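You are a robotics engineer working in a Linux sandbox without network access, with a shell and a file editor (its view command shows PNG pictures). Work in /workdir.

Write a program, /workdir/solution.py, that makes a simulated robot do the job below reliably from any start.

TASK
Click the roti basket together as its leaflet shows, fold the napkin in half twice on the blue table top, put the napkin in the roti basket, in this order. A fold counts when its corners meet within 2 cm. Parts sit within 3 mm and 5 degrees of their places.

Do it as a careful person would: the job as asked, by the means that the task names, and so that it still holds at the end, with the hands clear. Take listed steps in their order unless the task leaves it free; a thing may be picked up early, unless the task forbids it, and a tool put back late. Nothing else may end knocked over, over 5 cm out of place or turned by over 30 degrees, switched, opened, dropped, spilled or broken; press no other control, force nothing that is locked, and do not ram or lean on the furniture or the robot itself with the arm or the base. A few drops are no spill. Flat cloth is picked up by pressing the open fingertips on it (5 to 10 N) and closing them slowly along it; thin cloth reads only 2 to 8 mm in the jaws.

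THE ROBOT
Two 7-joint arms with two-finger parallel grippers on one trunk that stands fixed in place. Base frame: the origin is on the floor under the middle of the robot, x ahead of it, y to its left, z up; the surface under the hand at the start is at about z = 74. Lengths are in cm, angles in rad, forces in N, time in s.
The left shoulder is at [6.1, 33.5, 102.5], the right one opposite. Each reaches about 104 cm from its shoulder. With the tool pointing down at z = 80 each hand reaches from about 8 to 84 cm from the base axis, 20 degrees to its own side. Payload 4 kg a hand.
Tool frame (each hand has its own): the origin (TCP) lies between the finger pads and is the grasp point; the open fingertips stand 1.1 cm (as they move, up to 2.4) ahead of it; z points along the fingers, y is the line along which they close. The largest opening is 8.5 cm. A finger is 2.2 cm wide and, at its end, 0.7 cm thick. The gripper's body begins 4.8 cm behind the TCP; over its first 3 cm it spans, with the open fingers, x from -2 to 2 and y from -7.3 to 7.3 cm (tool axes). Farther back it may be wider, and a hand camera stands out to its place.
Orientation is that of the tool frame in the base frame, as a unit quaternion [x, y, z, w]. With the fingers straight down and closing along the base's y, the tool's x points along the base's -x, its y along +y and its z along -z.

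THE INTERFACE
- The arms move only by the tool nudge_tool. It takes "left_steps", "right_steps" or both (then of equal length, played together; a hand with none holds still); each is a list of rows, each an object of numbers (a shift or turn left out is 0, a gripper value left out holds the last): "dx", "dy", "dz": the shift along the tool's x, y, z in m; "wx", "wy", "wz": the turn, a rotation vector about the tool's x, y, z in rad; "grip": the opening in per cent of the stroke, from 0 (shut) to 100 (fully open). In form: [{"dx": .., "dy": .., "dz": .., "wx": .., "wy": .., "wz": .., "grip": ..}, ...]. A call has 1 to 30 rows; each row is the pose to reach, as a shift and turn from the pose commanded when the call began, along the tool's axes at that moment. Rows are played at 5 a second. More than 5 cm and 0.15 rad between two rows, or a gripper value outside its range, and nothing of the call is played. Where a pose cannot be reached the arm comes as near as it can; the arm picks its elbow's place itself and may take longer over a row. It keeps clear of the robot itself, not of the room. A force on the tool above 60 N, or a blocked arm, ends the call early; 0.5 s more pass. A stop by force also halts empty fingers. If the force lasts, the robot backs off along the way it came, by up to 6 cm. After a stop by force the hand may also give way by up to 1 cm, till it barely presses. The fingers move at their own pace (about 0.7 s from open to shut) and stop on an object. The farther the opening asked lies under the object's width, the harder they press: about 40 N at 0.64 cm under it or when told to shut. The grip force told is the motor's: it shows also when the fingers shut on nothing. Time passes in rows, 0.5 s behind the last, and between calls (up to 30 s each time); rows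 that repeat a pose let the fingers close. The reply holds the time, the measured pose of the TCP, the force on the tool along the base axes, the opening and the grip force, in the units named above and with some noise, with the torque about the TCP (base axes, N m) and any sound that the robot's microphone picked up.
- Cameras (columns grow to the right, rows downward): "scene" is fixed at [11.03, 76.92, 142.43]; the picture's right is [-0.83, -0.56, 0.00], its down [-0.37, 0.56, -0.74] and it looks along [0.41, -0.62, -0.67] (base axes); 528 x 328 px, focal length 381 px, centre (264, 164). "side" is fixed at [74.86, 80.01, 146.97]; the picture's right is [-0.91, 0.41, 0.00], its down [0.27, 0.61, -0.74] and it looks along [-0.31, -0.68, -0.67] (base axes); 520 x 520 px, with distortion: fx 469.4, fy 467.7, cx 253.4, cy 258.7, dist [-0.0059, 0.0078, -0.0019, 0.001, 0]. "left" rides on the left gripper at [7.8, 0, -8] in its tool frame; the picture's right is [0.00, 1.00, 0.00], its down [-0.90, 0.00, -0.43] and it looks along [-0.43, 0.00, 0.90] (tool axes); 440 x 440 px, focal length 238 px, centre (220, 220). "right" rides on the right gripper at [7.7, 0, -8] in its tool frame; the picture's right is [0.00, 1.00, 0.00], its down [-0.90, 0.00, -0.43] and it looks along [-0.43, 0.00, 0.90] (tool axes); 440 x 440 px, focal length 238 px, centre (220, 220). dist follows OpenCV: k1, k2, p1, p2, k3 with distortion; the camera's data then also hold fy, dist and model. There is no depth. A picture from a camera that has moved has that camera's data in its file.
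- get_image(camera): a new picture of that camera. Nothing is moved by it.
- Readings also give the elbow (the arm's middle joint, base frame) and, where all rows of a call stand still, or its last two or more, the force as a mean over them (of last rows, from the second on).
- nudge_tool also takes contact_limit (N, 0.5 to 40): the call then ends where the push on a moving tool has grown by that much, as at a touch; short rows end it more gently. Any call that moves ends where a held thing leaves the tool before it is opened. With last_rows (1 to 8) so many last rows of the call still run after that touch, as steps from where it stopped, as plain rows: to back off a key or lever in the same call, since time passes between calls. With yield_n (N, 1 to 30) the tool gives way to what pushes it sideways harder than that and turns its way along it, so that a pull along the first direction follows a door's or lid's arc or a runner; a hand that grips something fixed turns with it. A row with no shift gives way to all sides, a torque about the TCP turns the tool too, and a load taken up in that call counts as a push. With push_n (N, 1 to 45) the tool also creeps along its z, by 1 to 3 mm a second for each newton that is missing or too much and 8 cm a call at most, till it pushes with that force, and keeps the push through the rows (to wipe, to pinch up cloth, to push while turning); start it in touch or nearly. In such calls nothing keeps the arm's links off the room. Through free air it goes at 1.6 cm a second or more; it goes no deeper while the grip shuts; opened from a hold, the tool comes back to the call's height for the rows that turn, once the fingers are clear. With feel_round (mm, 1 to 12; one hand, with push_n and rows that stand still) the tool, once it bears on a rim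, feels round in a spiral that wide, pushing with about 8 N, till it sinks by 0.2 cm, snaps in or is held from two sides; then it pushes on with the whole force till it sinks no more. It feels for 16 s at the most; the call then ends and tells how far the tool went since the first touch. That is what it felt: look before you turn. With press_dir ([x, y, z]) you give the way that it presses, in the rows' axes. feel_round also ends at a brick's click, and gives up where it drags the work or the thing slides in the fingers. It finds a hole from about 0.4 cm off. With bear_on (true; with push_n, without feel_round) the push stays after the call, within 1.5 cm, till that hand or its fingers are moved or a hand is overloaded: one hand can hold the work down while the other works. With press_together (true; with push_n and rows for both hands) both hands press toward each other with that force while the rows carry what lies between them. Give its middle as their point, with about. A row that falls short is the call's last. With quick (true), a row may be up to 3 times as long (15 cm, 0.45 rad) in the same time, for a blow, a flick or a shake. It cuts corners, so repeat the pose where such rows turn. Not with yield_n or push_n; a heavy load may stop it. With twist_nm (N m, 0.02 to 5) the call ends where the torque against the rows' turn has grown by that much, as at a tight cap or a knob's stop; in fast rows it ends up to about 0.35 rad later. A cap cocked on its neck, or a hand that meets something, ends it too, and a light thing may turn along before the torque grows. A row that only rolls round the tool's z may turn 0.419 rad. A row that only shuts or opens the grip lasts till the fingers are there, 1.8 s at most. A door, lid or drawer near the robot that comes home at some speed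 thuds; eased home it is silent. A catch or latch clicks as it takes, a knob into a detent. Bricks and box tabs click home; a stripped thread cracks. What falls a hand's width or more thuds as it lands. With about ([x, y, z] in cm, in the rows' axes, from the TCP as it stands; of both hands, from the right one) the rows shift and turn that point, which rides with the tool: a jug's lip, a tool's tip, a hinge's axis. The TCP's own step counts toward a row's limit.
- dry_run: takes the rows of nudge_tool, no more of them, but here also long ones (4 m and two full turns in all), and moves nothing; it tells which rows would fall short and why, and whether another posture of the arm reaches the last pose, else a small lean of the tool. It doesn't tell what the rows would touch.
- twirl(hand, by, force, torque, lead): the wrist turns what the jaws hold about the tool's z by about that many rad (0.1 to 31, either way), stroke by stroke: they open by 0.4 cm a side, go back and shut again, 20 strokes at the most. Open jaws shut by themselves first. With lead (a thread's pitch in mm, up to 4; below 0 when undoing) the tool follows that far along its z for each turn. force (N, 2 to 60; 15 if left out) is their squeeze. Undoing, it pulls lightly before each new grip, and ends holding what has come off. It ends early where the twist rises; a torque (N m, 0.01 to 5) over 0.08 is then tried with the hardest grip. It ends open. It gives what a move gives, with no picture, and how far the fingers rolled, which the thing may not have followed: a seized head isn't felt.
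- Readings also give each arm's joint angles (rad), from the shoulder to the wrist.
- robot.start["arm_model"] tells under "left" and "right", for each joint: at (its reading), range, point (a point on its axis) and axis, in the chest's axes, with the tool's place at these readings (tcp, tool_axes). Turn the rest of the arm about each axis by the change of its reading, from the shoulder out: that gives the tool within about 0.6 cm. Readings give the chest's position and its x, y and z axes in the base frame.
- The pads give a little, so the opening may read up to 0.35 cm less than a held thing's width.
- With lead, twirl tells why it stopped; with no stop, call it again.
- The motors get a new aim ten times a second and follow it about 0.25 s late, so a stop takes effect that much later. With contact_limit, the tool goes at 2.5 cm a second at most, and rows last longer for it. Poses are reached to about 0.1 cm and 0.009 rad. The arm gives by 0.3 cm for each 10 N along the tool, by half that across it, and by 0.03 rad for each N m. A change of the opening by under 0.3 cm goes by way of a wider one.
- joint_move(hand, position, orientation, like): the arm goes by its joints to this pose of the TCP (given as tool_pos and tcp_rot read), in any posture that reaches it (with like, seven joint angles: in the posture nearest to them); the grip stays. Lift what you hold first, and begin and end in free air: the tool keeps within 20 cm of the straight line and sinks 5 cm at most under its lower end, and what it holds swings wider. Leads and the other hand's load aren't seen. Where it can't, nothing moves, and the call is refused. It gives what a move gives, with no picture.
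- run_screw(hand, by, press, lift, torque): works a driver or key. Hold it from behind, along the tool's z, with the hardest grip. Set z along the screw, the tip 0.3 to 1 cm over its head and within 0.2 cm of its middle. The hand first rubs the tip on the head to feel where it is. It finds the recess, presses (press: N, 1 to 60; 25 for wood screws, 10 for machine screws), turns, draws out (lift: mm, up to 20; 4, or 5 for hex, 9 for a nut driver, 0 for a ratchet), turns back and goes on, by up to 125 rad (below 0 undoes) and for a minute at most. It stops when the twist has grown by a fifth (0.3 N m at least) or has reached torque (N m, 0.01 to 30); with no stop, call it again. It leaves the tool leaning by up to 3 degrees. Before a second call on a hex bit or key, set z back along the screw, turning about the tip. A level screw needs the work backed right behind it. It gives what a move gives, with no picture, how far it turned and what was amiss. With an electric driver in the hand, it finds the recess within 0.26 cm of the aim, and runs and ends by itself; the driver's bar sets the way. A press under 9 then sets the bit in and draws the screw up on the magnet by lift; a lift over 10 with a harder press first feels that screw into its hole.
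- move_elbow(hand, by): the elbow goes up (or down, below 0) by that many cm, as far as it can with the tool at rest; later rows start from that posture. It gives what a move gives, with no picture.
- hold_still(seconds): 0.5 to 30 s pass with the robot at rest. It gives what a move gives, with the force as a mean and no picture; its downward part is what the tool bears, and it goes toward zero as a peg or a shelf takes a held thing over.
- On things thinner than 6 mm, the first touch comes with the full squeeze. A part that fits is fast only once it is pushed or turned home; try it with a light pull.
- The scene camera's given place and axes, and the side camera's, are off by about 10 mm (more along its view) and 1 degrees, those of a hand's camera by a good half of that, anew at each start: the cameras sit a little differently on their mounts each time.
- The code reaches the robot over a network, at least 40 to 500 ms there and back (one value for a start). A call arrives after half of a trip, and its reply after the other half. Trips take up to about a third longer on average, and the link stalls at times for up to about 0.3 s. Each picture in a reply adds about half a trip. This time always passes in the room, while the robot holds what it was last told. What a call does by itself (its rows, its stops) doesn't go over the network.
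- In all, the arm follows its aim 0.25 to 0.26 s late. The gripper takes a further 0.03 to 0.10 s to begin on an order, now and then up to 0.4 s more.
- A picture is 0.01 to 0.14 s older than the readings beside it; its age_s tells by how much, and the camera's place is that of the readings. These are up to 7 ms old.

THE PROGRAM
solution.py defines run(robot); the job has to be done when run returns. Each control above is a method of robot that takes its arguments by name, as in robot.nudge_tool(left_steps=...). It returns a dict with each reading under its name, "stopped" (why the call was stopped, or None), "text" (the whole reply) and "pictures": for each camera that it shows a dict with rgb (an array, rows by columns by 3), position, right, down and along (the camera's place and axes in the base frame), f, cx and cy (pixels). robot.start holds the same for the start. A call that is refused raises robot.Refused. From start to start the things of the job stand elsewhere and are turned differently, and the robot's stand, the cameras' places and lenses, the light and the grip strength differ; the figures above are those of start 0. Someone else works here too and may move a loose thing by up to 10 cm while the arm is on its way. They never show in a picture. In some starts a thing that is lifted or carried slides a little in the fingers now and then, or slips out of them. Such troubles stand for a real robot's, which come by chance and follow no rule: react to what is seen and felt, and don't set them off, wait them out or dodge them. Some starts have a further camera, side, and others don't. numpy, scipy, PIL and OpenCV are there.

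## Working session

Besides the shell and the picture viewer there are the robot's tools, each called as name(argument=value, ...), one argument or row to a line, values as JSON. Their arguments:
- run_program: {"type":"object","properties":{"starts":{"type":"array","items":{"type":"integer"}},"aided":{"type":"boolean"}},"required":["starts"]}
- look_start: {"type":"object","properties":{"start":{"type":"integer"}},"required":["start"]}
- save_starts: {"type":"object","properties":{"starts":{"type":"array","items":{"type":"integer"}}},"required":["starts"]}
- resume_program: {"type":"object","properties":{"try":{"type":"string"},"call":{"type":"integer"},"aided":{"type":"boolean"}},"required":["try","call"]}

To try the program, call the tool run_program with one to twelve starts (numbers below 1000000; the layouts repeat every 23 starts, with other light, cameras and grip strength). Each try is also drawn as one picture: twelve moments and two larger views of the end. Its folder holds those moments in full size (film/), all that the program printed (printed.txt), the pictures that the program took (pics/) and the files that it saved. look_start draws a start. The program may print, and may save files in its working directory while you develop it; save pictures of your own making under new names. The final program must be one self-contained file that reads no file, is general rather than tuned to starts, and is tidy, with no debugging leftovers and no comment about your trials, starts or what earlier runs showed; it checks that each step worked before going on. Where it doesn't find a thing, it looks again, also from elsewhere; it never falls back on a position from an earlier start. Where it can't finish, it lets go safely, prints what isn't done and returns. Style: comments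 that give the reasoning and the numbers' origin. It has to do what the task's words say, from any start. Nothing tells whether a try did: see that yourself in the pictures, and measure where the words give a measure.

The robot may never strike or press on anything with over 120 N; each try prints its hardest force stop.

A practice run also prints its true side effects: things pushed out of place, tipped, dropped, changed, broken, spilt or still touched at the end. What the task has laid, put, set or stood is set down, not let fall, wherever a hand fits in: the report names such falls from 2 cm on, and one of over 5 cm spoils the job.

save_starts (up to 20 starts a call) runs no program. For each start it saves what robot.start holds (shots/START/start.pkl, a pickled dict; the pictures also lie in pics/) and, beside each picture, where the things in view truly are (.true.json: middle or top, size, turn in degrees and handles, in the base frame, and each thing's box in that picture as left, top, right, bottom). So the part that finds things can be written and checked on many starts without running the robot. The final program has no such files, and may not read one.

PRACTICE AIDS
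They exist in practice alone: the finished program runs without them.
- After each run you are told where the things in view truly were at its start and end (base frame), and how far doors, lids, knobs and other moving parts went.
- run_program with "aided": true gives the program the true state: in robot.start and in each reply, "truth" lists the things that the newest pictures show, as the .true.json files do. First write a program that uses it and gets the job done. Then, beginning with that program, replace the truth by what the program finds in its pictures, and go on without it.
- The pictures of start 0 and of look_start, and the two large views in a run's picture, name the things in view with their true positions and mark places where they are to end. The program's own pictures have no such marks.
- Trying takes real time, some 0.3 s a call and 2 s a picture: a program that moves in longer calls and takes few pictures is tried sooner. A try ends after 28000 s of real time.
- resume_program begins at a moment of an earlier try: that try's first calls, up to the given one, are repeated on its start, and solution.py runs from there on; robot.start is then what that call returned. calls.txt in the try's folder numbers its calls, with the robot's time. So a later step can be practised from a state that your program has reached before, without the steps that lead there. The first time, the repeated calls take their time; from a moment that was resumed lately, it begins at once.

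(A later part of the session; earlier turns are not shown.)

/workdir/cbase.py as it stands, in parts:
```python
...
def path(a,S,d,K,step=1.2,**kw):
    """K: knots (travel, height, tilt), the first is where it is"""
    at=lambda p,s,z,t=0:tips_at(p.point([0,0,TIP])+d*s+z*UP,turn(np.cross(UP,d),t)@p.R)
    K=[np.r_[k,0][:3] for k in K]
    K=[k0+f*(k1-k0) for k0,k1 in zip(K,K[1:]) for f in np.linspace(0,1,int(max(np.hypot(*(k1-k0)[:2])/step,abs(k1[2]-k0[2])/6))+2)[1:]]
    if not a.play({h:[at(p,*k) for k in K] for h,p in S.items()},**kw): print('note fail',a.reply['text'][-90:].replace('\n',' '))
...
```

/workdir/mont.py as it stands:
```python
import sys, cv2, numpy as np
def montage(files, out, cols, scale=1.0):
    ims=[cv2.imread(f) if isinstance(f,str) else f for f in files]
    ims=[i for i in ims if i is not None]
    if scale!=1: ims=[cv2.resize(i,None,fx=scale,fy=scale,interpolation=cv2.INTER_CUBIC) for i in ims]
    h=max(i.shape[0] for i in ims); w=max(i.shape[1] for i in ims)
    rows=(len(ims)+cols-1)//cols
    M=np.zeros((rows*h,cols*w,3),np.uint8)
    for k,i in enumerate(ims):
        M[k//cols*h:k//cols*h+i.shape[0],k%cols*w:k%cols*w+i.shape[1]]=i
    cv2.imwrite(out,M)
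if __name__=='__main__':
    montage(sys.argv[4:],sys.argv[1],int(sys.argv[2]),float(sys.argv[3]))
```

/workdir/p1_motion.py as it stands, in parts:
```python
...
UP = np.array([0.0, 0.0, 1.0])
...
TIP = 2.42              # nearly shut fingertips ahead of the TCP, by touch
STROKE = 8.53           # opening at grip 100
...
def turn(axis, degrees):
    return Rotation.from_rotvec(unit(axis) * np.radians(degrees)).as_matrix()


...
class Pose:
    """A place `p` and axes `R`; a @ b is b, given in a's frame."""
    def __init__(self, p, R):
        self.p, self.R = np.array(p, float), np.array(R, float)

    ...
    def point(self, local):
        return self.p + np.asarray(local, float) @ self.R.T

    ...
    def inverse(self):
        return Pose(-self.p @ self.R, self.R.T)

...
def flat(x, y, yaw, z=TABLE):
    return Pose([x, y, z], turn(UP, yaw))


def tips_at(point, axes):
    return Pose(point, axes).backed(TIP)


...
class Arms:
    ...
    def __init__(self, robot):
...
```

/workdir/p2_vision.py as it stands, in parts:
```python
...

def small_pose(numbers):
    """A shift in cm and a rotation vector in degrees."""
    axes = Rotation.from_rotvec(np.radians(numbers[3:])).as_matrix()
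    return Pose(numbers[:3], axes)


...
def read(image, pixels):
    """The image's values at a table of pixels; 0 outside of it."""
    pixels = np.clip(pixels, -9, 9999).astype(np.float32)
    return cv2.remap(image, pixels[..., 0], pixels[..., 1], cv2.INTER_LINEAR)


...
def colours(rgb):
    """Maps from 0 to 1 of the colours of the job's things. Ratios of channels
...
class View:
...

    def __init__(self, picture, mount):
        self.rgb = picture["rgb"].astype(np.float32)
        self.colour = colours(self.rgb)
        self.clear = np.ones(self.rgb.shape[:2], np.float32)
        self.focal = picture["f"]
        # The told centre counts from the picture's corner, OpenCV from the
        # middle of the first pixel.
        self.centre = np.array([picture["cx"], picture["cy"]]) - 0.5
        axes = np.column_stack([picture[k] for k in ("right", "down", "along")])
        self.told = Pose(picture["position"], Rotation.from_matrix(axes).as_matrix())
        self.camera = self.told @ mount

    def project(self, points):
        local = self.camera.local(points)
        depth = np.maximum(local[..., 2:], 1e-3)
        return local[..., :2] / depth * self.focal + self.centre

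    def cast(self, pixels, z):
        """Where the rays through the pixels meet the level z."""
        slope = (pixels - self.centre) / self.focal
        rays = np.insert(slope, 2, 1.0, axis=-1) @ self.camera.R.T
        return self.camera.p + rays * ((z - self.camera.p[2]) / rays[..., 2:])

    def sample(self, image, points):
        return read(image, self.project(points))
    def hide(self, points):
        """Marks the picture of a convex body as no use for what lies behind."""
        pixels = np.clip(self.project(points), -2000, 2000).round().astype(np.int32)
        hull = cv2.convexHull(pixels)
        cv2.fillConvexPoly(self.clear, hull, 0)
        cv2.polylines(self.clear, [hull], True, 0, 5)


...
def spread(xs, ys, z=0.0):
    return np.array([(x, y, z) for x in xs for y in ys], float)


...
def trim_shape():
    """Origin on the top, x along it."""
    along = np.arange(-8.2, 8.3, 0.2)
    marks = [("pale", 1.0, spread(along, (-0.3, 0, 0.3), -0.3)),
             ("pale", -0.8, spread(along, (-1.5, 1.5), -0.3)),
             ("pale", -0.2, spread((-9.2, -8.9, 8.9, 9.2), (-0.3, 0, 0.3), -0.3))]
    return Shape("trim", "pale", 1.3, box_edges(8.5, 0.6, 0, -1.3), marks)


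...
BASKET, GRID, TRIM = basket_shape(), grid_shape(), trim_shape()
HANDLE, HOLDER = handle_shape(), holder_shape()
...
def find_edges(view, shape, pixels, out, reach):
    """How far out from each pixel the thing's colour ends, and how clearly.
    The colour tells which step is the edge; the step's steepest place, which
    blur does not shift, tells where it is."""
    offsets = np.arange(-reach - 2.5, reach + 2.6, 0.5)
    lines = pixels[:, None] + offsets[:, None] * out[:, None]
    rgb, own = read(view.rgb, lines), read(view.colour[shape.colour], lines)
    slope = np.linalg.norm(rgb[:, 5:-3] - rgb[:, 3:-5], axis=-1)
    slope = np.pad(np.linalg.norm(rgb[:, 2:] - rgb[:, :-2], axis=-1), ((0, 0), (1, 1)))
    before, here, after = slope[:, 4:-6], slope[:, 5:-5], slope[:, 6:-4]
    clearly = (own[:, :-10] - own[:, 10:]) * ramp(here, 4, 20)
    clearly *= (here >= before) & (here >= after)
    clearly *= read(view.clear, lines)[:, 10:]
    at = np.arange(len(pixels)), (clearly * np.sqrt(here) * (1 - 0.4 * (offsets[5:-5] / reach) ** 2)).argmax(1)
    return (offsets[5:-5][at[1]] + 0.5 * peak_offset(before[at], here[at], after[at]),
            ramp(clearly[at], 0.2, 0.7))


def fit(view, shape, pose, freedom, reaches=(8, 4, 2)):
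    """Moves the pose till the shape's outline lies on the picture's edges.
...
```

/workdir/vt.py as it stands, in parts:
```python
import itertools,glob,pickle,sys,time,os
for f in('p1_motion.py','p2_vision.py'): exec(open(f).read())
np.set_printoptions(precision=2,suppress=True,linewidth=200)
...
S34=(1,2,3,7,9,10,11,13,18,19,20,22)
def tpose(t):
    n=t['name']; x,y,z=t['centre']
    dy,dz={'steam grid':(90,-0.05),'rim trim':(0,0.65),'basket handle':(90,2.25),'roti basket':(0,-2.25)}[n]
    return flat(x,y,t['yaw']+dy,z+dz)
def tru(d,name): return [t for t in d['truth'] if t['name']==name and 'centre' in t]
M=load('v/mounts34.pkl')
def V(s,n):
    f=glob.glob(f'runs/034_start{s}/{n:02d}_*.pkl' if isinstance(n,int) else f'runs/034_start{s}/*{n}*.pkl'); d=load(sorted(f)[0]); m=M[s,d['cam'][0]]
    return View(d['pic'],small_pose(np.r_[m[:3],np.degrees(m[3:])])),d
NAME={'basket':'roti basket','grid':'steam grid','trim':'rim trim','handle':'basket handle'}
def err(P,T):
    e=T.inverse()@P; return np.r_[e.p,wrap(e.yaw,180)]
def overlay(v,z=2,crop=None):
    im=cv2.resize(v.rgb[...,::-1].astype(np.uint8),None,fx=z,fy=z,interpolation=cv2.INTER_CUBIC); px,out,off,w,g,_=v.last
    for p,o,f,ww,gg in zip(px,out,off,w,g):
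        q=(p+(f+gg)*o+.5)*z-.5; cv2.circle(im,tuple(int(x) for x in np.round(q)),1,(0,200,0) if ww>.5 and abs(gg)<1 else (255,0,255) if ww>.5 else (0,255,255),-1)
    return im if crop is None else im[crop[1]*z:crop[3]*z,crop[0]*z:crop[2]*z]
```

View /workdir/v/a.png

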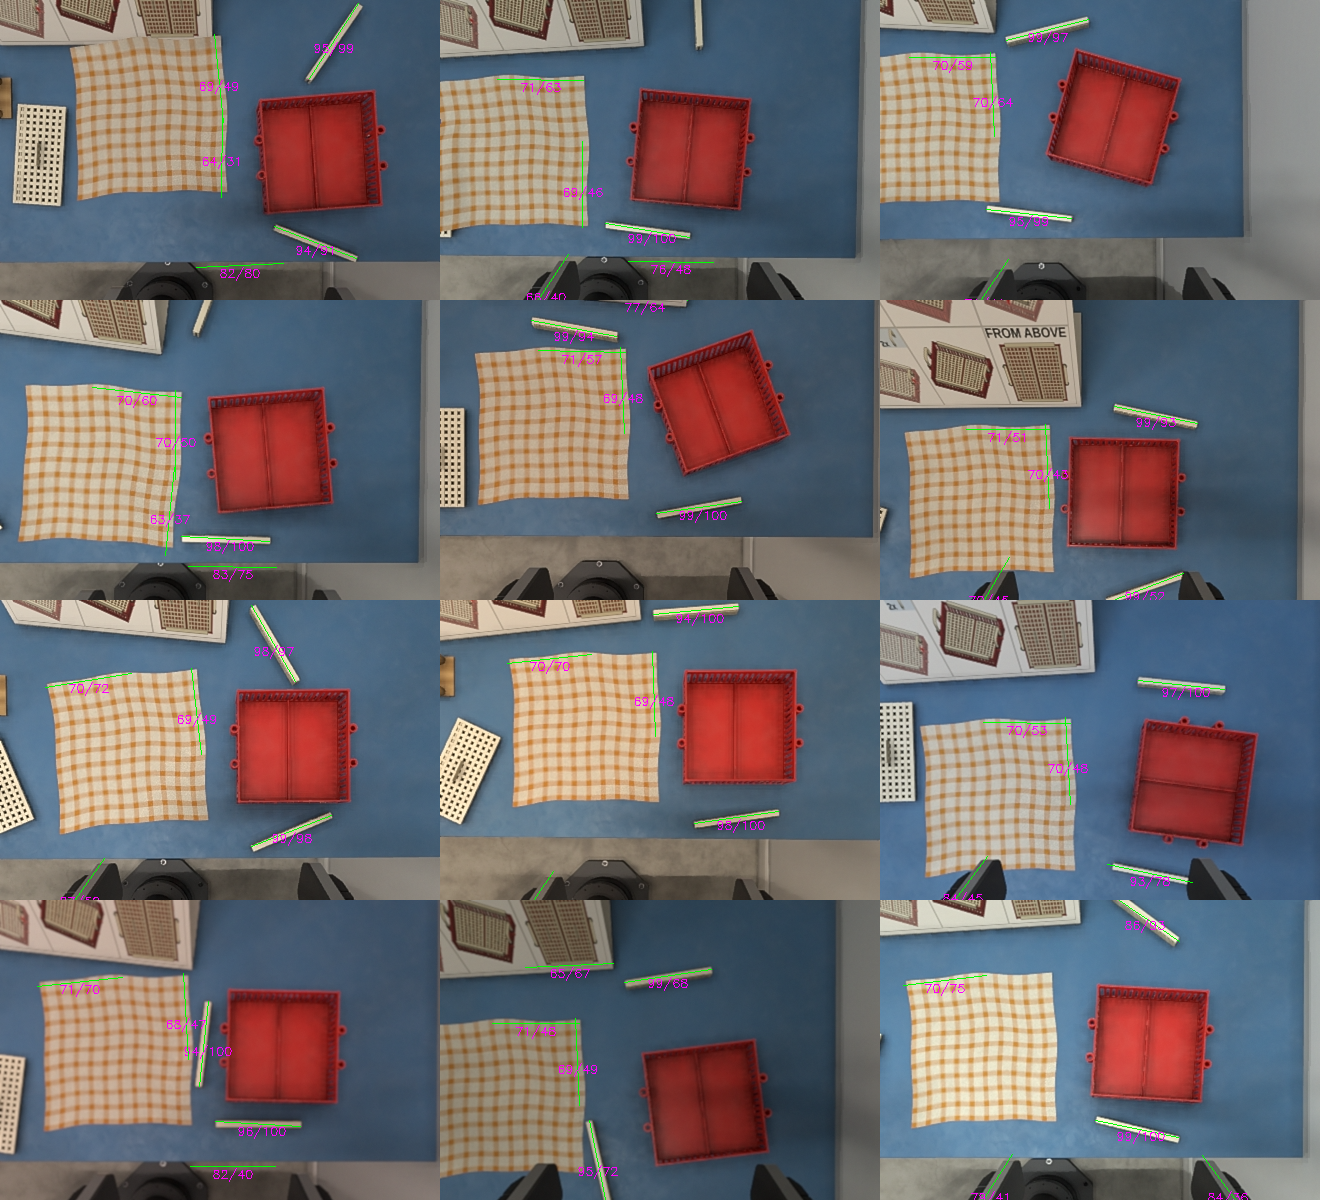

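```bash
cd /workdir && python - <<'E'
s=open('p2_vision.py').read()
s=s.replace('''    def __init__(self, picture, mount):
        self.rgb = picture["rgb"].astype(np.float32)
        self.colour = colours(self.rgb)
''','''    def __init__(self, picture, mount, opening):
        self.rgb = picture["rgb"].astype(np.float32)
''').replace('''        self.camera = self.told @ mount

''','''        self.camera = self.told @ mount
        self.tool = self.told @ CAMERA.inverse()
        # Each finger is a pad and a linkage: (back from the tip, inner side,
        # outer side, half width).
        gap, tip = opening / 2, tip_ahead(opening)
        pad = [(0, gap, gap + 0.7, 1.1), (3.7, gap, gap + 1.1, 1.2)]
        linkage = [(3.7, gap + 0.1, gap + 1.2, 1.3), (4.9, gap + 0.1, gap + 3.2, 1.9),
                   (8.6, 0.6, 6.8, 2.0)]
        for sign, body in itertools.product((1, -1), (pad, linkage)):
            self.hide(self.tool.point([(x, sign * y, tip - back) for back, *ys, half in body
                                       for x in (-half, half) for y in ys]))
        self.colour = {name: seen * self.clear for name, seen in colours(self.rgb).items()}

''').replace('''def small_pose''','''# A hand camera in its tool's frame, from the task sheet.
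CAMERA = Pose([7.7, 0, -8], turn([0, 1, 0], -25.5) @ turn(UP, 90))


def small_pose''',1).replace('''    marks = [("pale", 1.0, spread(along, (-0.3, 0, 0.3), -0.3)),
             ("pale", -0.8, spread(along, (-1.5, 1.5), -0.3)),
''','''    top, beside = spread(along, (-0.3, 0, 0.3), -0.3), spread(along, (-1.5, 1.5), -0.3)
    marks = [("pale", 0.6, top), ("tan", -0.5, top), ("blue", 0.4, beside),
             ("red", 0.4, beside), ("pale", -0.3, beside),
''').replace('''    slope = np.linalg.norm(rgb[:, 5:-3] - rgb[:, 3:-5], axis=-1)
''','')
open('p2_vision.py','w').write(s)
s=open('p1_motion.py').read()
s=s.replace('''def tips_at(point''','''def tip_ahead(opening):
    """The fingertips draw back as the fingers open (measured by touch)."""
    return np.interp(opening, [1.7, 3.0, 5.1, STROKE], [TIP, 2.35, 2.06, 1.08])


def tips_at(point''')
open('p1_motion.py','w').write(s)
s=open('vt.py').read()
s=s.replace("np.degrees(m[3:])])),d","np.degrees(m[3:])]),d['last'][d['cam']+'_opening']),d")
open('vt.py','w').write(s)
E
cat > t3.py <<'E'
exec(open('vt.py').read())
ims=[]
for s,n in((13,1),(13,19),(13,21),(13,33),(7,45),(19,31),(22,34),(3,43)):
    v,d=V(s,n); im=v.rgb[...,::-1].astype(np.uint8).copy(); c,_=cv2.findContours((v.clear<.5).astype(np.uint8),cv2.RETR_LIST,cv2.CHAIN_APPROX_NONE); cv2.drawContours(im,c,-1,(0,255,0),1); ims.append(im[220:])
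    h=d['cam']; T=Pose(d['last'][h+'_tool_pos'],Rotation.from_quat(d['last'][h+'_tcp_rot']).as_matrix()); e=T.inverse()@v.tool; print(h,e.p,np.degrees(Rotation.from_matrix(e.R).as_rotvec()))
montage(ims,'v/a.png',3)
E
python t3.py
```

```text
left [-0.03  0.08  0.02] [ 0.02  0.15 -0.03]
left [0.05 0.07 0.03] [ 0.1   0.08 -0.02]
left [ 0.06 -0.03 -0.01] [ 0.04  0.11 -0.05]
right [ 0.03 -0.02 -0.04] [0.03 0.08 0.  ]
left [-0.17  0.01  0.57] [ 0.03  0.02 -0.04]
right [ 0.01 -0.1  -0.02] [ 0.03 -0.01  0.01]
right [ 0.08  0.07 -0.02] [-0.08 -0.07  0.02]
left [-0.13  0.09  0.03] [-0.01 -0.07  0.02]
```

View /workdir/v/a.png

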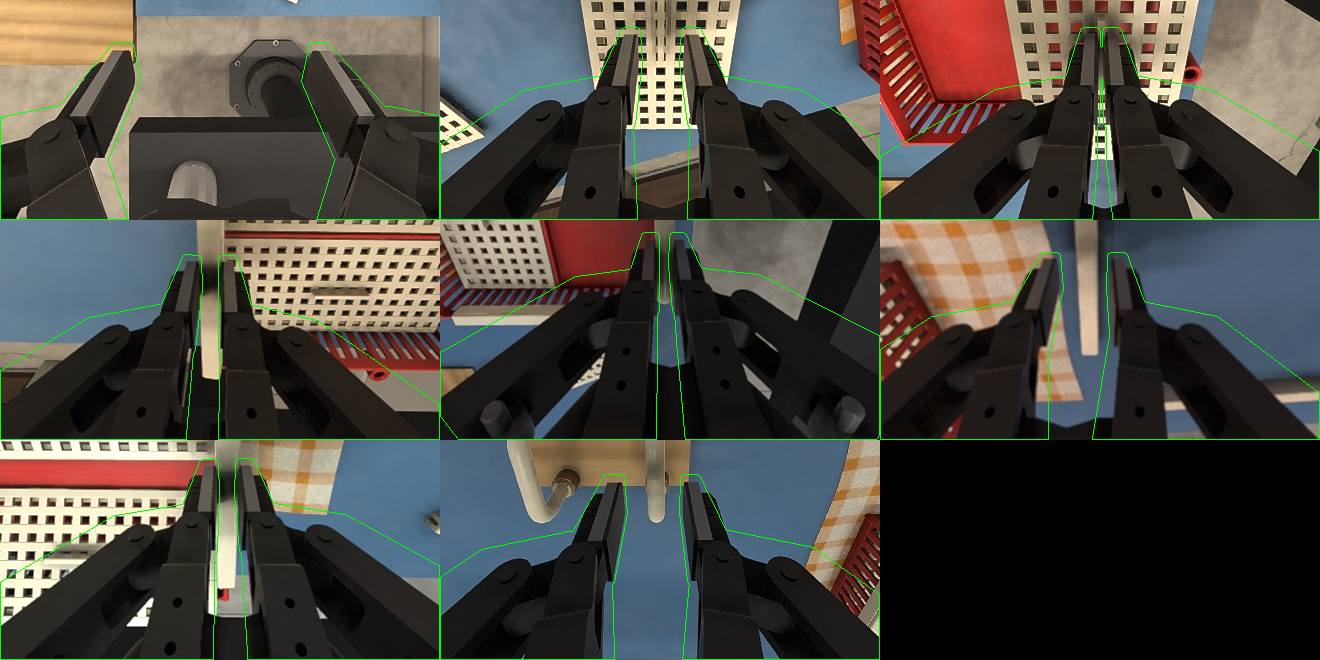

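```bash
cd /workdir && python - <<'E'
s=open('p2_vision.py').read()
s=s.replace('''[(3.7, gap + 0.1, gap + 1.2, 1.3), (4.9, gap + 0.1, gap + 3.2, 1.9),
                   (8.6, 0.6, 6.8, 2.0)]''','''[(3.7, gap + 0.3, gap + 1.2, 1.3), (4.9, gap + 0.4, gap + 3.2, 1.5),
                   (8.6, 0.9, 6.6, 1.6)]''')
open('p2_vision.py','w').write(s)
E
grep -A12 "== handle" runs/034_start7/log.txt | cut -c1-200 | head -28
cat > t3.py <<'E'
exec(open('vt.py').read())
rng=np.random.default_rng(0); R={}
ONT=np.array([1,1,.02,.05,.05,5])
for s in S34:
  for f in sorted(glob.glob(f'runs/034_start{s}/*.pkl')):
    n=int(os.path.basename(f)[:2]); tag=os.path.basename(f).split('_')[1]
    sh={'gridlook':GRID,'gridpre':GRID,'trimlook':TRIM,'trimpre':TRIM,'handlelook':HANDLE,'handlepre':HANDLE,'blook':BASKET,'bpre':BASKET,'bdone':BASKET}.get(tag)
    if not sh or n>53: continue
    v,d=V(s,n); T=[tpose(t) for t in tru(d,NAME[sh.name])]
    if not T: continue
    T=min(T,key=lambda p:np.linalg.norm(p.p-v.tool.p)); t=time.time()
    P,sup=fit(v,sh,T@flat(*rng.normal(0,.15,2),rng.normal(0,1),0),ONT); e=err(P,T); R.setdefault(tag,[]).append(np.r_[e,sup,time.time()-t])
    if abs(e[:2]).max()>.2: print(s,n,tag,e,round(sup,2))
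for k,r in R.items(): r=np.array(r); print(k,len(r),'mean',r.mean(0),'sd',r.std(0),'min sup',r[:,4].min().round(2))
E
python t3.py
```

```text
== handle left cost 0.08 roll 0 g [ 0.  0. -1.] 0.0 at [68.   26.8  79.45] 0.0 seat [38.1  -0.4  82.35] -90.00000000000003
look l 195.7 [68.1, 26.8, 86.69] F [0.3, 0.5, 0.5] op 8.44 0.0 q [ 0.03  0.91 -0.16  1.02  0.13  1.22 -0.17]  []
down True [68.   26.8  80.67] l 200.6 [67.87, 26.7, 80.69] F [-0.3, 0.3, 0.2] op 3.04 0.0 q [ 0.03  0.98 -0.15  1.09  0.14  1.09 -0.18]  []
grip l 201.8 [68.0, 26.76, 80.68] F [0.6, 0.4, 0.6] op 0.98 25.9 q [ 0.03  0.98 -0.15  1.08  0.14  1.1  -0.18]  []
lift l 203.4 [68.02, 26.83, 82.69] F [-0.3, 0.2, 0.7] op 0.98 25.8 q [ 0.03  0.95 -0.15  1.06  0.14  1.14 -0.17]  []
hover True l 207.0 [38.1, -0.53, 89.47] F [0.6, 0.4, 0.8] op 0.97 25.2 q [ 0.42  0.6  -0.6   1.66  0.4   1.    0.41]  []
  part [38.1  -0.6  88.25] -89.99999999999999 [0, 0] seat [38.1  -0.4  82.35] -90.00000000000003 inhand [ 0.07  0.01 -0.  ]
  part [38.1  -0.4  84.15] -89.99999999999999 [0, 0] seat [38.1  -0.4  82.35] -90.00000000000003 inhand [ 0.05 -0.02  0.01]
touch True off (0, 0) above 0.10 l 211.4 [38.09, -0.42, 83.68] F [1.1, 0.0, 2.5] op 0.97 25.5 q [ 0.46  0.69 -0.54  1.74  0.46  0.85  0.36]  []
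push8 above -0.03 l 213.7 [38.02, -0.56, 83.55] F [-0.1, -2.9, 7.5] op 0.97 26.2 q [ 0.46  0.69 -0.54  1.74  0.46  0.84  0.36]  ['heard: snap']
RES handle (0, 0) err [0.  0.1 0.1] 0.0 [0, 0] basket [48.9  -0.6  74.05] 0.0
== handle left cost 0.1 roll 0 g [ 0.  0. -1.] 0.0 at [68.   33.8  79.45] 0.0 seat [59.9  -0.6  82.35] -90.00000000000003
look l 220.6 [67.84, 33.72, 86.54] F [1.1, -0.7, -0.6] op 8.52 0.1 q [-0.08  0.9  -0.14  1.05  0.11  1.21 -0.05]  []
down True [68.   33.8  80.67] l 225.4 [67.87, 33.79, 80.65] F [-0.2, 1.2, 0.5] op 2.98 0.2 q [-0.07  0.96 -0.13  1.11  0.12  1.07 -0.06]  []
grip l 226.6 [67.87, 33.76, 80.63] F [-0.1, -0.2, -0.3] op 0.97 25.8 q [-0.07  0.96 -0.13  1.11  0.12  1.07 -0.06]  []
lift l 228.2 [67.93, 33.8, 82.6] F [0.9, 0.2, -1.2] op 0.97 25.4 q [-0.09  0.94 -0.16  1.09  0.14  1.12 -0.07]  []
hover True l 232.0 [59.71, -0.58, 89.74] F [-0.7, -0.7, -0.1] op 0.97 25.6 q [ 0.37  0.94 -0.48  0.92  0.39  1.34  0.82]  []
  part [59.7  -0.7  89.25] -90.00000000000001 [0, 0] seat [59.9  -0.6  82.35] -90.00000000000003 inhand [ 0.12  0.01 -0.73]
  part [60.   -0.5  84.15] -90.00000000000001 [0, 0] seat [59.9  -0.6  82.35] -90.00000000000003 inhand [ 0.06  0.01 -0.66]
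touch False off (0, 0) above 0.82 l 236.0 [59.78, -0.69, 83.73] F [-0.7, -0.9, -0.7] op 0.97 25.9 q [ 0.38  1.01 -0.46  0.99  0.41  1.23  0.8 ] stopped in row 5 (left hand): the force on the tool chan
push8 above -0.20 l 238.2 [59.94, -0.58, 82.71] F [0.4, 0.8, -0.4] op 0.97 25.4 q [ 0.38  1.02 -0.45  1.    0.41  1.2   0.79]  []
RES handle (0, 0) err [-0.   1.   0.5] 0.0 [26, 0] basket [46.6  -0.7  74.05] 0.0
basket plan 0.04975382499070718 [46.6   9.4  78.67] 0.0 [ 58.18 -24.68  78.62] -7.0
bgrip True r 256.7 [46.59, 9.4, 78.55] F [0.2, -0.2, 0.4] op 1.16 25.9 q [ 0.88  0.92  0.15  1.29 -0.15  0.94 -0.7 ]  []
1 24 gridlook [-0.22  0.06  0.02 -0.47] 0.95
1 25 gridpre [-0.2   0.08  0.05 -0.46] 0.81
3 24 gridlook [ 0.22  0.    0.01 -0.46] 0.95
3 43 handlepre [-0.2  -0.11 -0.    0.03] 0.65
3 48 handlelook [-0.21 -0.1  -0.   -0.22] 0.7
3 49 handlepre [-0.2  -0.11  0.   -0.1 ] 0.62
9 13 blook [ 0.24  0.02 -0.14 -0.25] 0.83
9 43 handlepre [-0.21  0.01  0.   -0.05] 0.64
10 25 gridpre [-0.06 -0.22  0.   -0.65] 0.59
13 43 handlepre [ 0.28 -0.09  0.    0.29] 0.58
13 48 handlelook [ 0.24 -0.11  0.    0.14] 0.62
13 49 handlepre [ 0.25 -0.07  0.01  0.26] 0.56
22 19 gridpre [ 0.21  0.03  0.   -0.44] 0.81
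22 48 handlelook [-0.22  0.02  0.   -0.18] 0.75
22 49 handlepre [-0.22  0.    0.   -0.05] 0.66
blook 12 mean [ 0.02  0.01 -0.06  0.08  0.72  0.04] sd [0.1  0.08 0.06 0.34 0.11 0.01] min sup 0.57
bpre 12 mean [ 0.    0.   -0.02  0.22  0.56  0.03] sd [0.09 0.1  0.03 0.28 0.08 0.01] min sup 0.42
bdone 12 mean [-0.01 -0.   -0.03  0.27  0.75  0.03] sd [0.06 0.11 0.02 0.27 0.1  0.01] min sup 0.61
gridlook 24 mean [ 0.01  0.02  0.02 -0.14  0.95  0.04] sd [0.12 0.09 0.01 0.33 0.05 0.01] min sup 0.72
gridpre 24 mean [ 0.01  0.01  0.04 -0.14  0.81  0.04] sd [0.11 0.09 0.02 0.32 0.07 0.01] min sup 0.59
trimlook 24 mean [-0.    0.03 -0.   -0.02  0.93  0.02] sd [0.07 0.07 0.01 0.29 0.16 0.  ] min sup 0.42
trimpre 24 mean [ 0.    0.03  0.   -0.03  0.93  0.02] sd [0.08 0.07 0.02 0.3  0.11 0.  ] min sup 0.68
handlelook 24 mean [-0.06 -0.03  0.   -0.1   0.7   0.03] sd [0.12 0.09 0.   0.16 0.04 0.01] min sup 0.58
handlepre 24 mean [-0.06 -0.03  0.   -0.09  0.64  0.03] sd [0.13 0.1  0.   0.17 0.04 0.  ] min sup 0.56
```

```bash
cd /workdir && cat > t3.py <<'E'
exec(open('vt.py').read())
ONT=np.array([1,1,.02,.05,.05,5])
for s in (1,3,13,22,10):
  print('start',s,M[s,'l'][:3],np.degrees(M[s,'l'][3:]))
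  for f in sorted(glob.glob(f'runs/034_start{s}/*_l.pkl')):
    n=int(os.path.basename(f)[:2]); tag=os.path.basename(f).split('_')[1]
    sh={'gridlook':GRID,'gridpre':GRID,'handlepre':HANDLE,'handlelook':HANDLE,'griddone':BASKET,'handledone':BASKET}.get(tag)
    if not sh or n>53: continue
    v,d=V(s,n); T=[tpose(t) for t in tru(d,NAME[sh.name])]
    T=min(T,key=lambda p:np.linalg.norm(p.p-v.tool.p))
    P,sup=fit(v,sh,T,ONT); Q,_=fit(v,sh,T,np.array([1,1,1,3,3,5]))
    print('  ',n,tag,'yaw %4.0f'%v.tool.yaw,'base',(P.p-T.p)[:2],'tool',((P.p-T.p)@v.tool.R)[:2],'6dof',(Q.p-T.p)@v.tool.R,Q.R[:,2]@v.tool.R*57)
E
python t3.py
```

```text
start 1 [ 0.01  0.64 -1.03] [ 0.6  -0.19 -0.13]
   18 gridlook yaw   -4 base [-0.15  0.13] tool [-0.16 -0.12] 6dof [-0.16 -0.12 -0.06] [ -0.46  -0.2  -57.  ]
   19 gridpre yaw   -4 base [-0.14  0.11] tool [-0.14 -0.1 ] 6dof [-0.14 -0.1  -0.07] [ -0.08  -0.   -57.  ]
   23 griddone yaw  -90 base [-0.11  0.16] tool [-0.16  0.11] 6dof [-0.12  0.1   0.14] [ -0.28   1.48 -56.98]
   24 gridlook yaw  -46 base [-0.11  0.2 ] tool [-0.22 -0.06] 6dof [-0.21 -0.06 -0.08] [ -0.08  -0.15 -57.  ]
   25 gridpre yaw  -46 base [-0.08  0.2 ] tool [-0.2  -0.08] 6dof [-0.21 -0.08 -0.09] [ -0.42  -0.27 -57.  ]
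   29 griddone yaw  -90 base [-0.06  0.16] tool [-0.16  0.06] 6dof [-0.09  0.05  0.05] [ -1.11   1.03 -56.98]
   42 handlelook yaw    0 base [-0.12  0.13] tool [-0.12 -0.13] 6dof [ 0.31 -0.12  0.05] [  7.26  -0.09 -56.54]
   43 handlepre yaw    0 base [-0.18  0.11] tool [-0.18 -0.11] 6dof [ 0.12 -0.1   0.2 ] [  5.67   0.16 -56.72]
   47 handledone yaw  -90 base [-0.02  0.12] tool [-0.12  0.02] 6dof [-0.08  0.    0.11] [ -0.1    1.38 -56.98]
   48 handlelook yaw   -0 base [-0.16  0.11] tool [-0.15 -0.11] 6dof [-0.04 -0.11 -0.11] [ 16.78   0.08 -54.47]
   49 handlepre yaw   -0 base [0.01 0.11] tool [ 0.01 -0.11] 6dof [ 0.28 -0.11  0.03] [ 21.09  -0.24 -52.95]
   53 handledone yaw  -90 base [-0.12  0.15] tool [-0.14  0.12] 6dof [-0.2   0.1   0.01] [ 16.01   0.18 -54.7 ]
start 3 [ 0.42 -0.27  0.61] [ 0.2  -0.19  0.52]
   18 gridlook yaw    5 base [-0.18 -0.14] tool [-0.2   0.12] 6dof [-0.2   0.12 -0.02] [  0.03   0.05 -57.  ]
   19 gridpre yaw    5 base [-0.16 -0.12] tool [-0.17  0.11] 6dof [-0.17  0.1  -0.01] [ -0.11  -0.39 -57.  ]
   23 griddone yaw  -90 base [-0.16 -0.05] tool [0.06 0.16] 6dof [0.09 0.13 0.22] [ -0.63   1.33 -56.98]
   24 gridlook yaw   63 base [-0.1  -0.19] tool [-0.22  0.  ] 6dof [-0.22 -0.   -0.03] [ -0.07  -0.08 -57.  ]
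   25 gridpre yaw   63 base [-0.08 -0.16] tool [-0.18 -0.  ] 6dof [-0.18 -0.    0.01] [ -0.19  -0.12 -57.  ]
   29 griddone yaw   90 base [-0.15 -0.12] tool [-0.12 -0.15] 6dof [-0.12 -0.14  0.1 ] [ -0.52  -0.16 -57.  ]
   42 handlelook yaw    0 base [-0.18 -0.09] tool [-0.18  0.09] 6dof [0.09 0.1  0.2 ] [  5.05   0.54 -56.77]
   43 handlepre yaw    0 base [-0.2  -0.11] tool [-0.2   0.11] 6dof [0.12 0.11 0.38] [  6.96   0.37 -56.57]
   47 handledone yaw  -90 base [-0.09 -0.02] tool [0.02 0.09] 6dof [0.01 0.03 0.23] [ -0.33   0.72 -56.99]
   48 handlelook yaw   -0 base [-0.2 -0.1] tool [-0.2  0.1] 6dof [0.13 0.11 0.36] [  6.88   0.62 -56.58]
   49 handlepre yaw   -0 base [-0.19 -0.11] tool [-0.19  0.11] 6dof [-0.1   0.12 -0.  ] [  1.9    0.63 -56.96]
   53 handledone yaw  -90 base [-0.08 -0.02] tool [0.02 0.08] 6dof [0.03 0.09 0.06] [ -0.17  -0.31 -57.  ]
start 13 [-0.17 -0.1  -0.13] [-0.01  0.44 -0.18]
   18 gridlook yaw  -25 base [-0.01 -0.04] tool [0.01 0.04] 6dof [ 0.03  0.04 -0.14] [ -0.08   0.26 -57.  ]
   19 gridpre yaw  -25 base [-0.01 -0.08] tool [0.03 0.08] 6dof [ 0.03  0.08 -0.14] [ -0.16  -0.14 -57.  ]
   23 griddone yaw  -90 base [ 0.09 -0.2 ] tool [ 0.2  -0.09] 6dof [ 0.2  -0.1   0.05] [ -0.27   0.54 -57.  ]
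   24 gridlook yaw    2 base [-0.03 -0.03] tool [-0.03  0.03] 6dof [-0.02  0.03 -0.12] [  0.01  -0.27 -57.  ]
   25 gridpre yaw    2 base [-0.02 -0.02] tool [-0.02  0.02] 6dof [-0.02  0.02 -0.13] [ -0.     0.22 -57.  ]
   29 griddone yaw  -90 base [-0.01 -0.14] tool [0.14 0.01] 6dof [ 0.18 -0.01  0.06] [ -0.92   0.44 -56.99]
   42 handlelook yaw   -0 base [ 0.2  -0.07] tool [0.2  0.07] 6dof [ 0.31  0.07 -1.03] [ 13.96  -0.82 -55.26]
   43 handlepre yaw    0 base [ 0.26 -0.09] tool [0.26 0.09] 6dof [0.35 0.09 0.  ] [ 19.36   0.1  -53.61]
   47 handledone yaw  -90 base [ 0.07 -0.12] tool [ 0.12 -0.06] 6dof [ 0.12 -0.06 -0.03] [ 15.02   0.14 -54.99]
   48 handlelook yaw    0 base [ 0.12 -0.11] tool [0.12 0.11] 6dof [ 0.22  0.11 -0.02] [ 17.55  -0.31 -54.23]
   49 handlepre yaw    0 base [ 0.26 -0.07] tool [0.25 0.07] 6dof [0.33 0.06 0.09] [ 19.94  -0.11 -53.4 ]
   53 handledone yaw  -90 base [ 0.02 -0.15] tool [ 0.15 -0.02] 6dof [ 0.14 -0.03 -0.06] [ 14.95   0.25 -55.  ]
start 22 [-0.16 -0.13 -0.68] [ 0.2  -0.36  0.27]
   18 gridlook yaw  -11 base [-0.2  -0.02] tool [-0.19  0.05] 6dof [-0.19  0.05 -0.03] [ -0.49   0.06 -57.  ]
   19 gridpre yaw  -11 base [-0.21  0.01] tool [-0.21  0.03] 6dof [-0.21  0.03  0.01] [ -0.37   0.07 -57.  ]
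   23 griddone yaw  -90 base [-0.18 -0.  ] tool [0.   0.18] 6dof [0.05 0.17 0.19] [ -1.13   0.61 -56.99]
   24 gridlook yaw  -15 base [-0.16 -0.06] tool [-0.14  0.1 ] 6dof [-0.13  0.1  -0.03] [ -0.39   0.16 -57.  ]
   25 gridpre yaw  -15 base [-0.17 -0.07] tool [-0.14  0.11] 6dof [-0.15  0.11 -0.03] [ -0.3    0.49 -57.  ]
   29 griddone yaw  -90 base [-0.13  0.03] tool [-0.03  0.13] 6dof [0.04 0.06 0.25] [ -1.22   0.94 -56.98]
   42 handlelook yaw    0 base [-0.2  -0.11] tool [-0.2   0.11] 6dof [0.11 0.11 0.41] [  6.45  -0.41 -56.63]
   43 handlepre yaw   -0 base [-0.18 -0.09] tool [-0.18  0.09] 6dof [-0.18  0.09 -0.13] [ -0.74  -0.21 -56.99]
   47 handledone yaw  -89 base [-0.22 -0.05] tool [0.05 0.22] 6dof [-0.02 -0.55  1.24] [  3.52   2.72 -56.83]
   48 handlelook yaw    0 base [-0.22  0.02] tool [-0.22 -0.02] 6dof [-0.1  -0.02  0.03] [  1.81   0.21 -56.97]
   49 handlepre yaw    0 base [-0.22  0.  ] tool [-0.22 -0.  ] 6dof [-0.16 -0.   -0.06] [  0.89  -0.01 -56.99]
   53 handledone yaw  -88 base [-0.15 -0.02] tool [0.01 0.15] 6dof [0.06 0.1  0.12] [ -0.66   0.77 -56.99]
start 10 [-0.3   0.15  1.1 ] [ 0.41 -0.28 -0.12]
   24 gridlook yaw  -50 base [-0.06 -0.08] tool [0.02 0.09] 6dof [ 0.02  0.09 -0.07] [ -0.35   0.08 -57.  ]
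   25 gridpre yaw  -50 base [-0.2  -0.09] tool [-0.06  0.22] 6dof [-0.05  0.19 -0.08] [ -1.12  -0.07 -56.99]
   29 griddone yaw  -92 base [-0.01 -0.09] tool [0.09 0.01] 6dof [ 0.13 -0.03  0.17] [ -0.81   1.01 -56.99]
   42 handlelook yaw    0 base [-0.08 -0.15] tool [-0.08  0.15] 6dof [0.33 0.15 0.15] [  6.91  -0.5  -56.58]
   43 handlepre yaw    0 base [-0.07 -0.15] tool [-0.07  0.15] 6dof [ 0.01  0.15 -0.08] [  0.83  -0.44 -56.99]
   47 handledone yaw  -92 base [-0.13 -0.48] tool [0.48 0.11] 6dof [ 0.34 -0.01  0.03] [ -1.69   0.95 -56.97]
   48 handlelook yaw   -0 base [-0.13 -0.13] tool [-0.13  0.13] 6dof [0.48 0.13 0.12] [ 10.23  -0.32 -56.07]
   49 handlepre yaw   -0 base [-0.11 -0.15] tool [-0.11  0.15] 6dof [0.27 0.15 0.25] [  7.44   0.07 -56.51]
   53 handledone yaw  -90 base [ 0.   -0.37] tool [ 0.37 -0.  ] 6dof [ 0.29  0.01 -0.06] [ -2.45   0.8  -56.94]
```

```bash
cd /workdir && cat > t3.py <<'E'
exec(open('vt.py').read())
ONT=np.array([1,1,.02,.05,.05,5]); ims=[]
for s,n,sh,z,crop in((13,43,HANDLE,4,(140,160,300,320)),(3,44,HANDLE,4,(140,170,300,330)),(13,13,BASKET,2,(60,0,380,320)),(3,23,BASKET,2,(60,0,380,320))):
    v,d=V(s,n); T=min([tpose(t) for t in tru(d,NAME[sh.name])],key=lambda p:np.linalg.norm(p.p-v.tool.p))
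    P,sup=fit(v,sh,T,ONT); ims.append(overlay(v,z,crop)); print(err(P,T),sup)
montage(ims,'v/a.png',2)
E
python t3.py
```

```text
[ 0.26 -0.09  0.01  0.31] 0.5791527
[-0.01  0.   -0.01 -1.1 ] 0.7155169
[ 0.03  0.12 -0.12  0.39] 0.84109277
[-0.16 -0.05 -0.08 -0.18] 0.71907943
```

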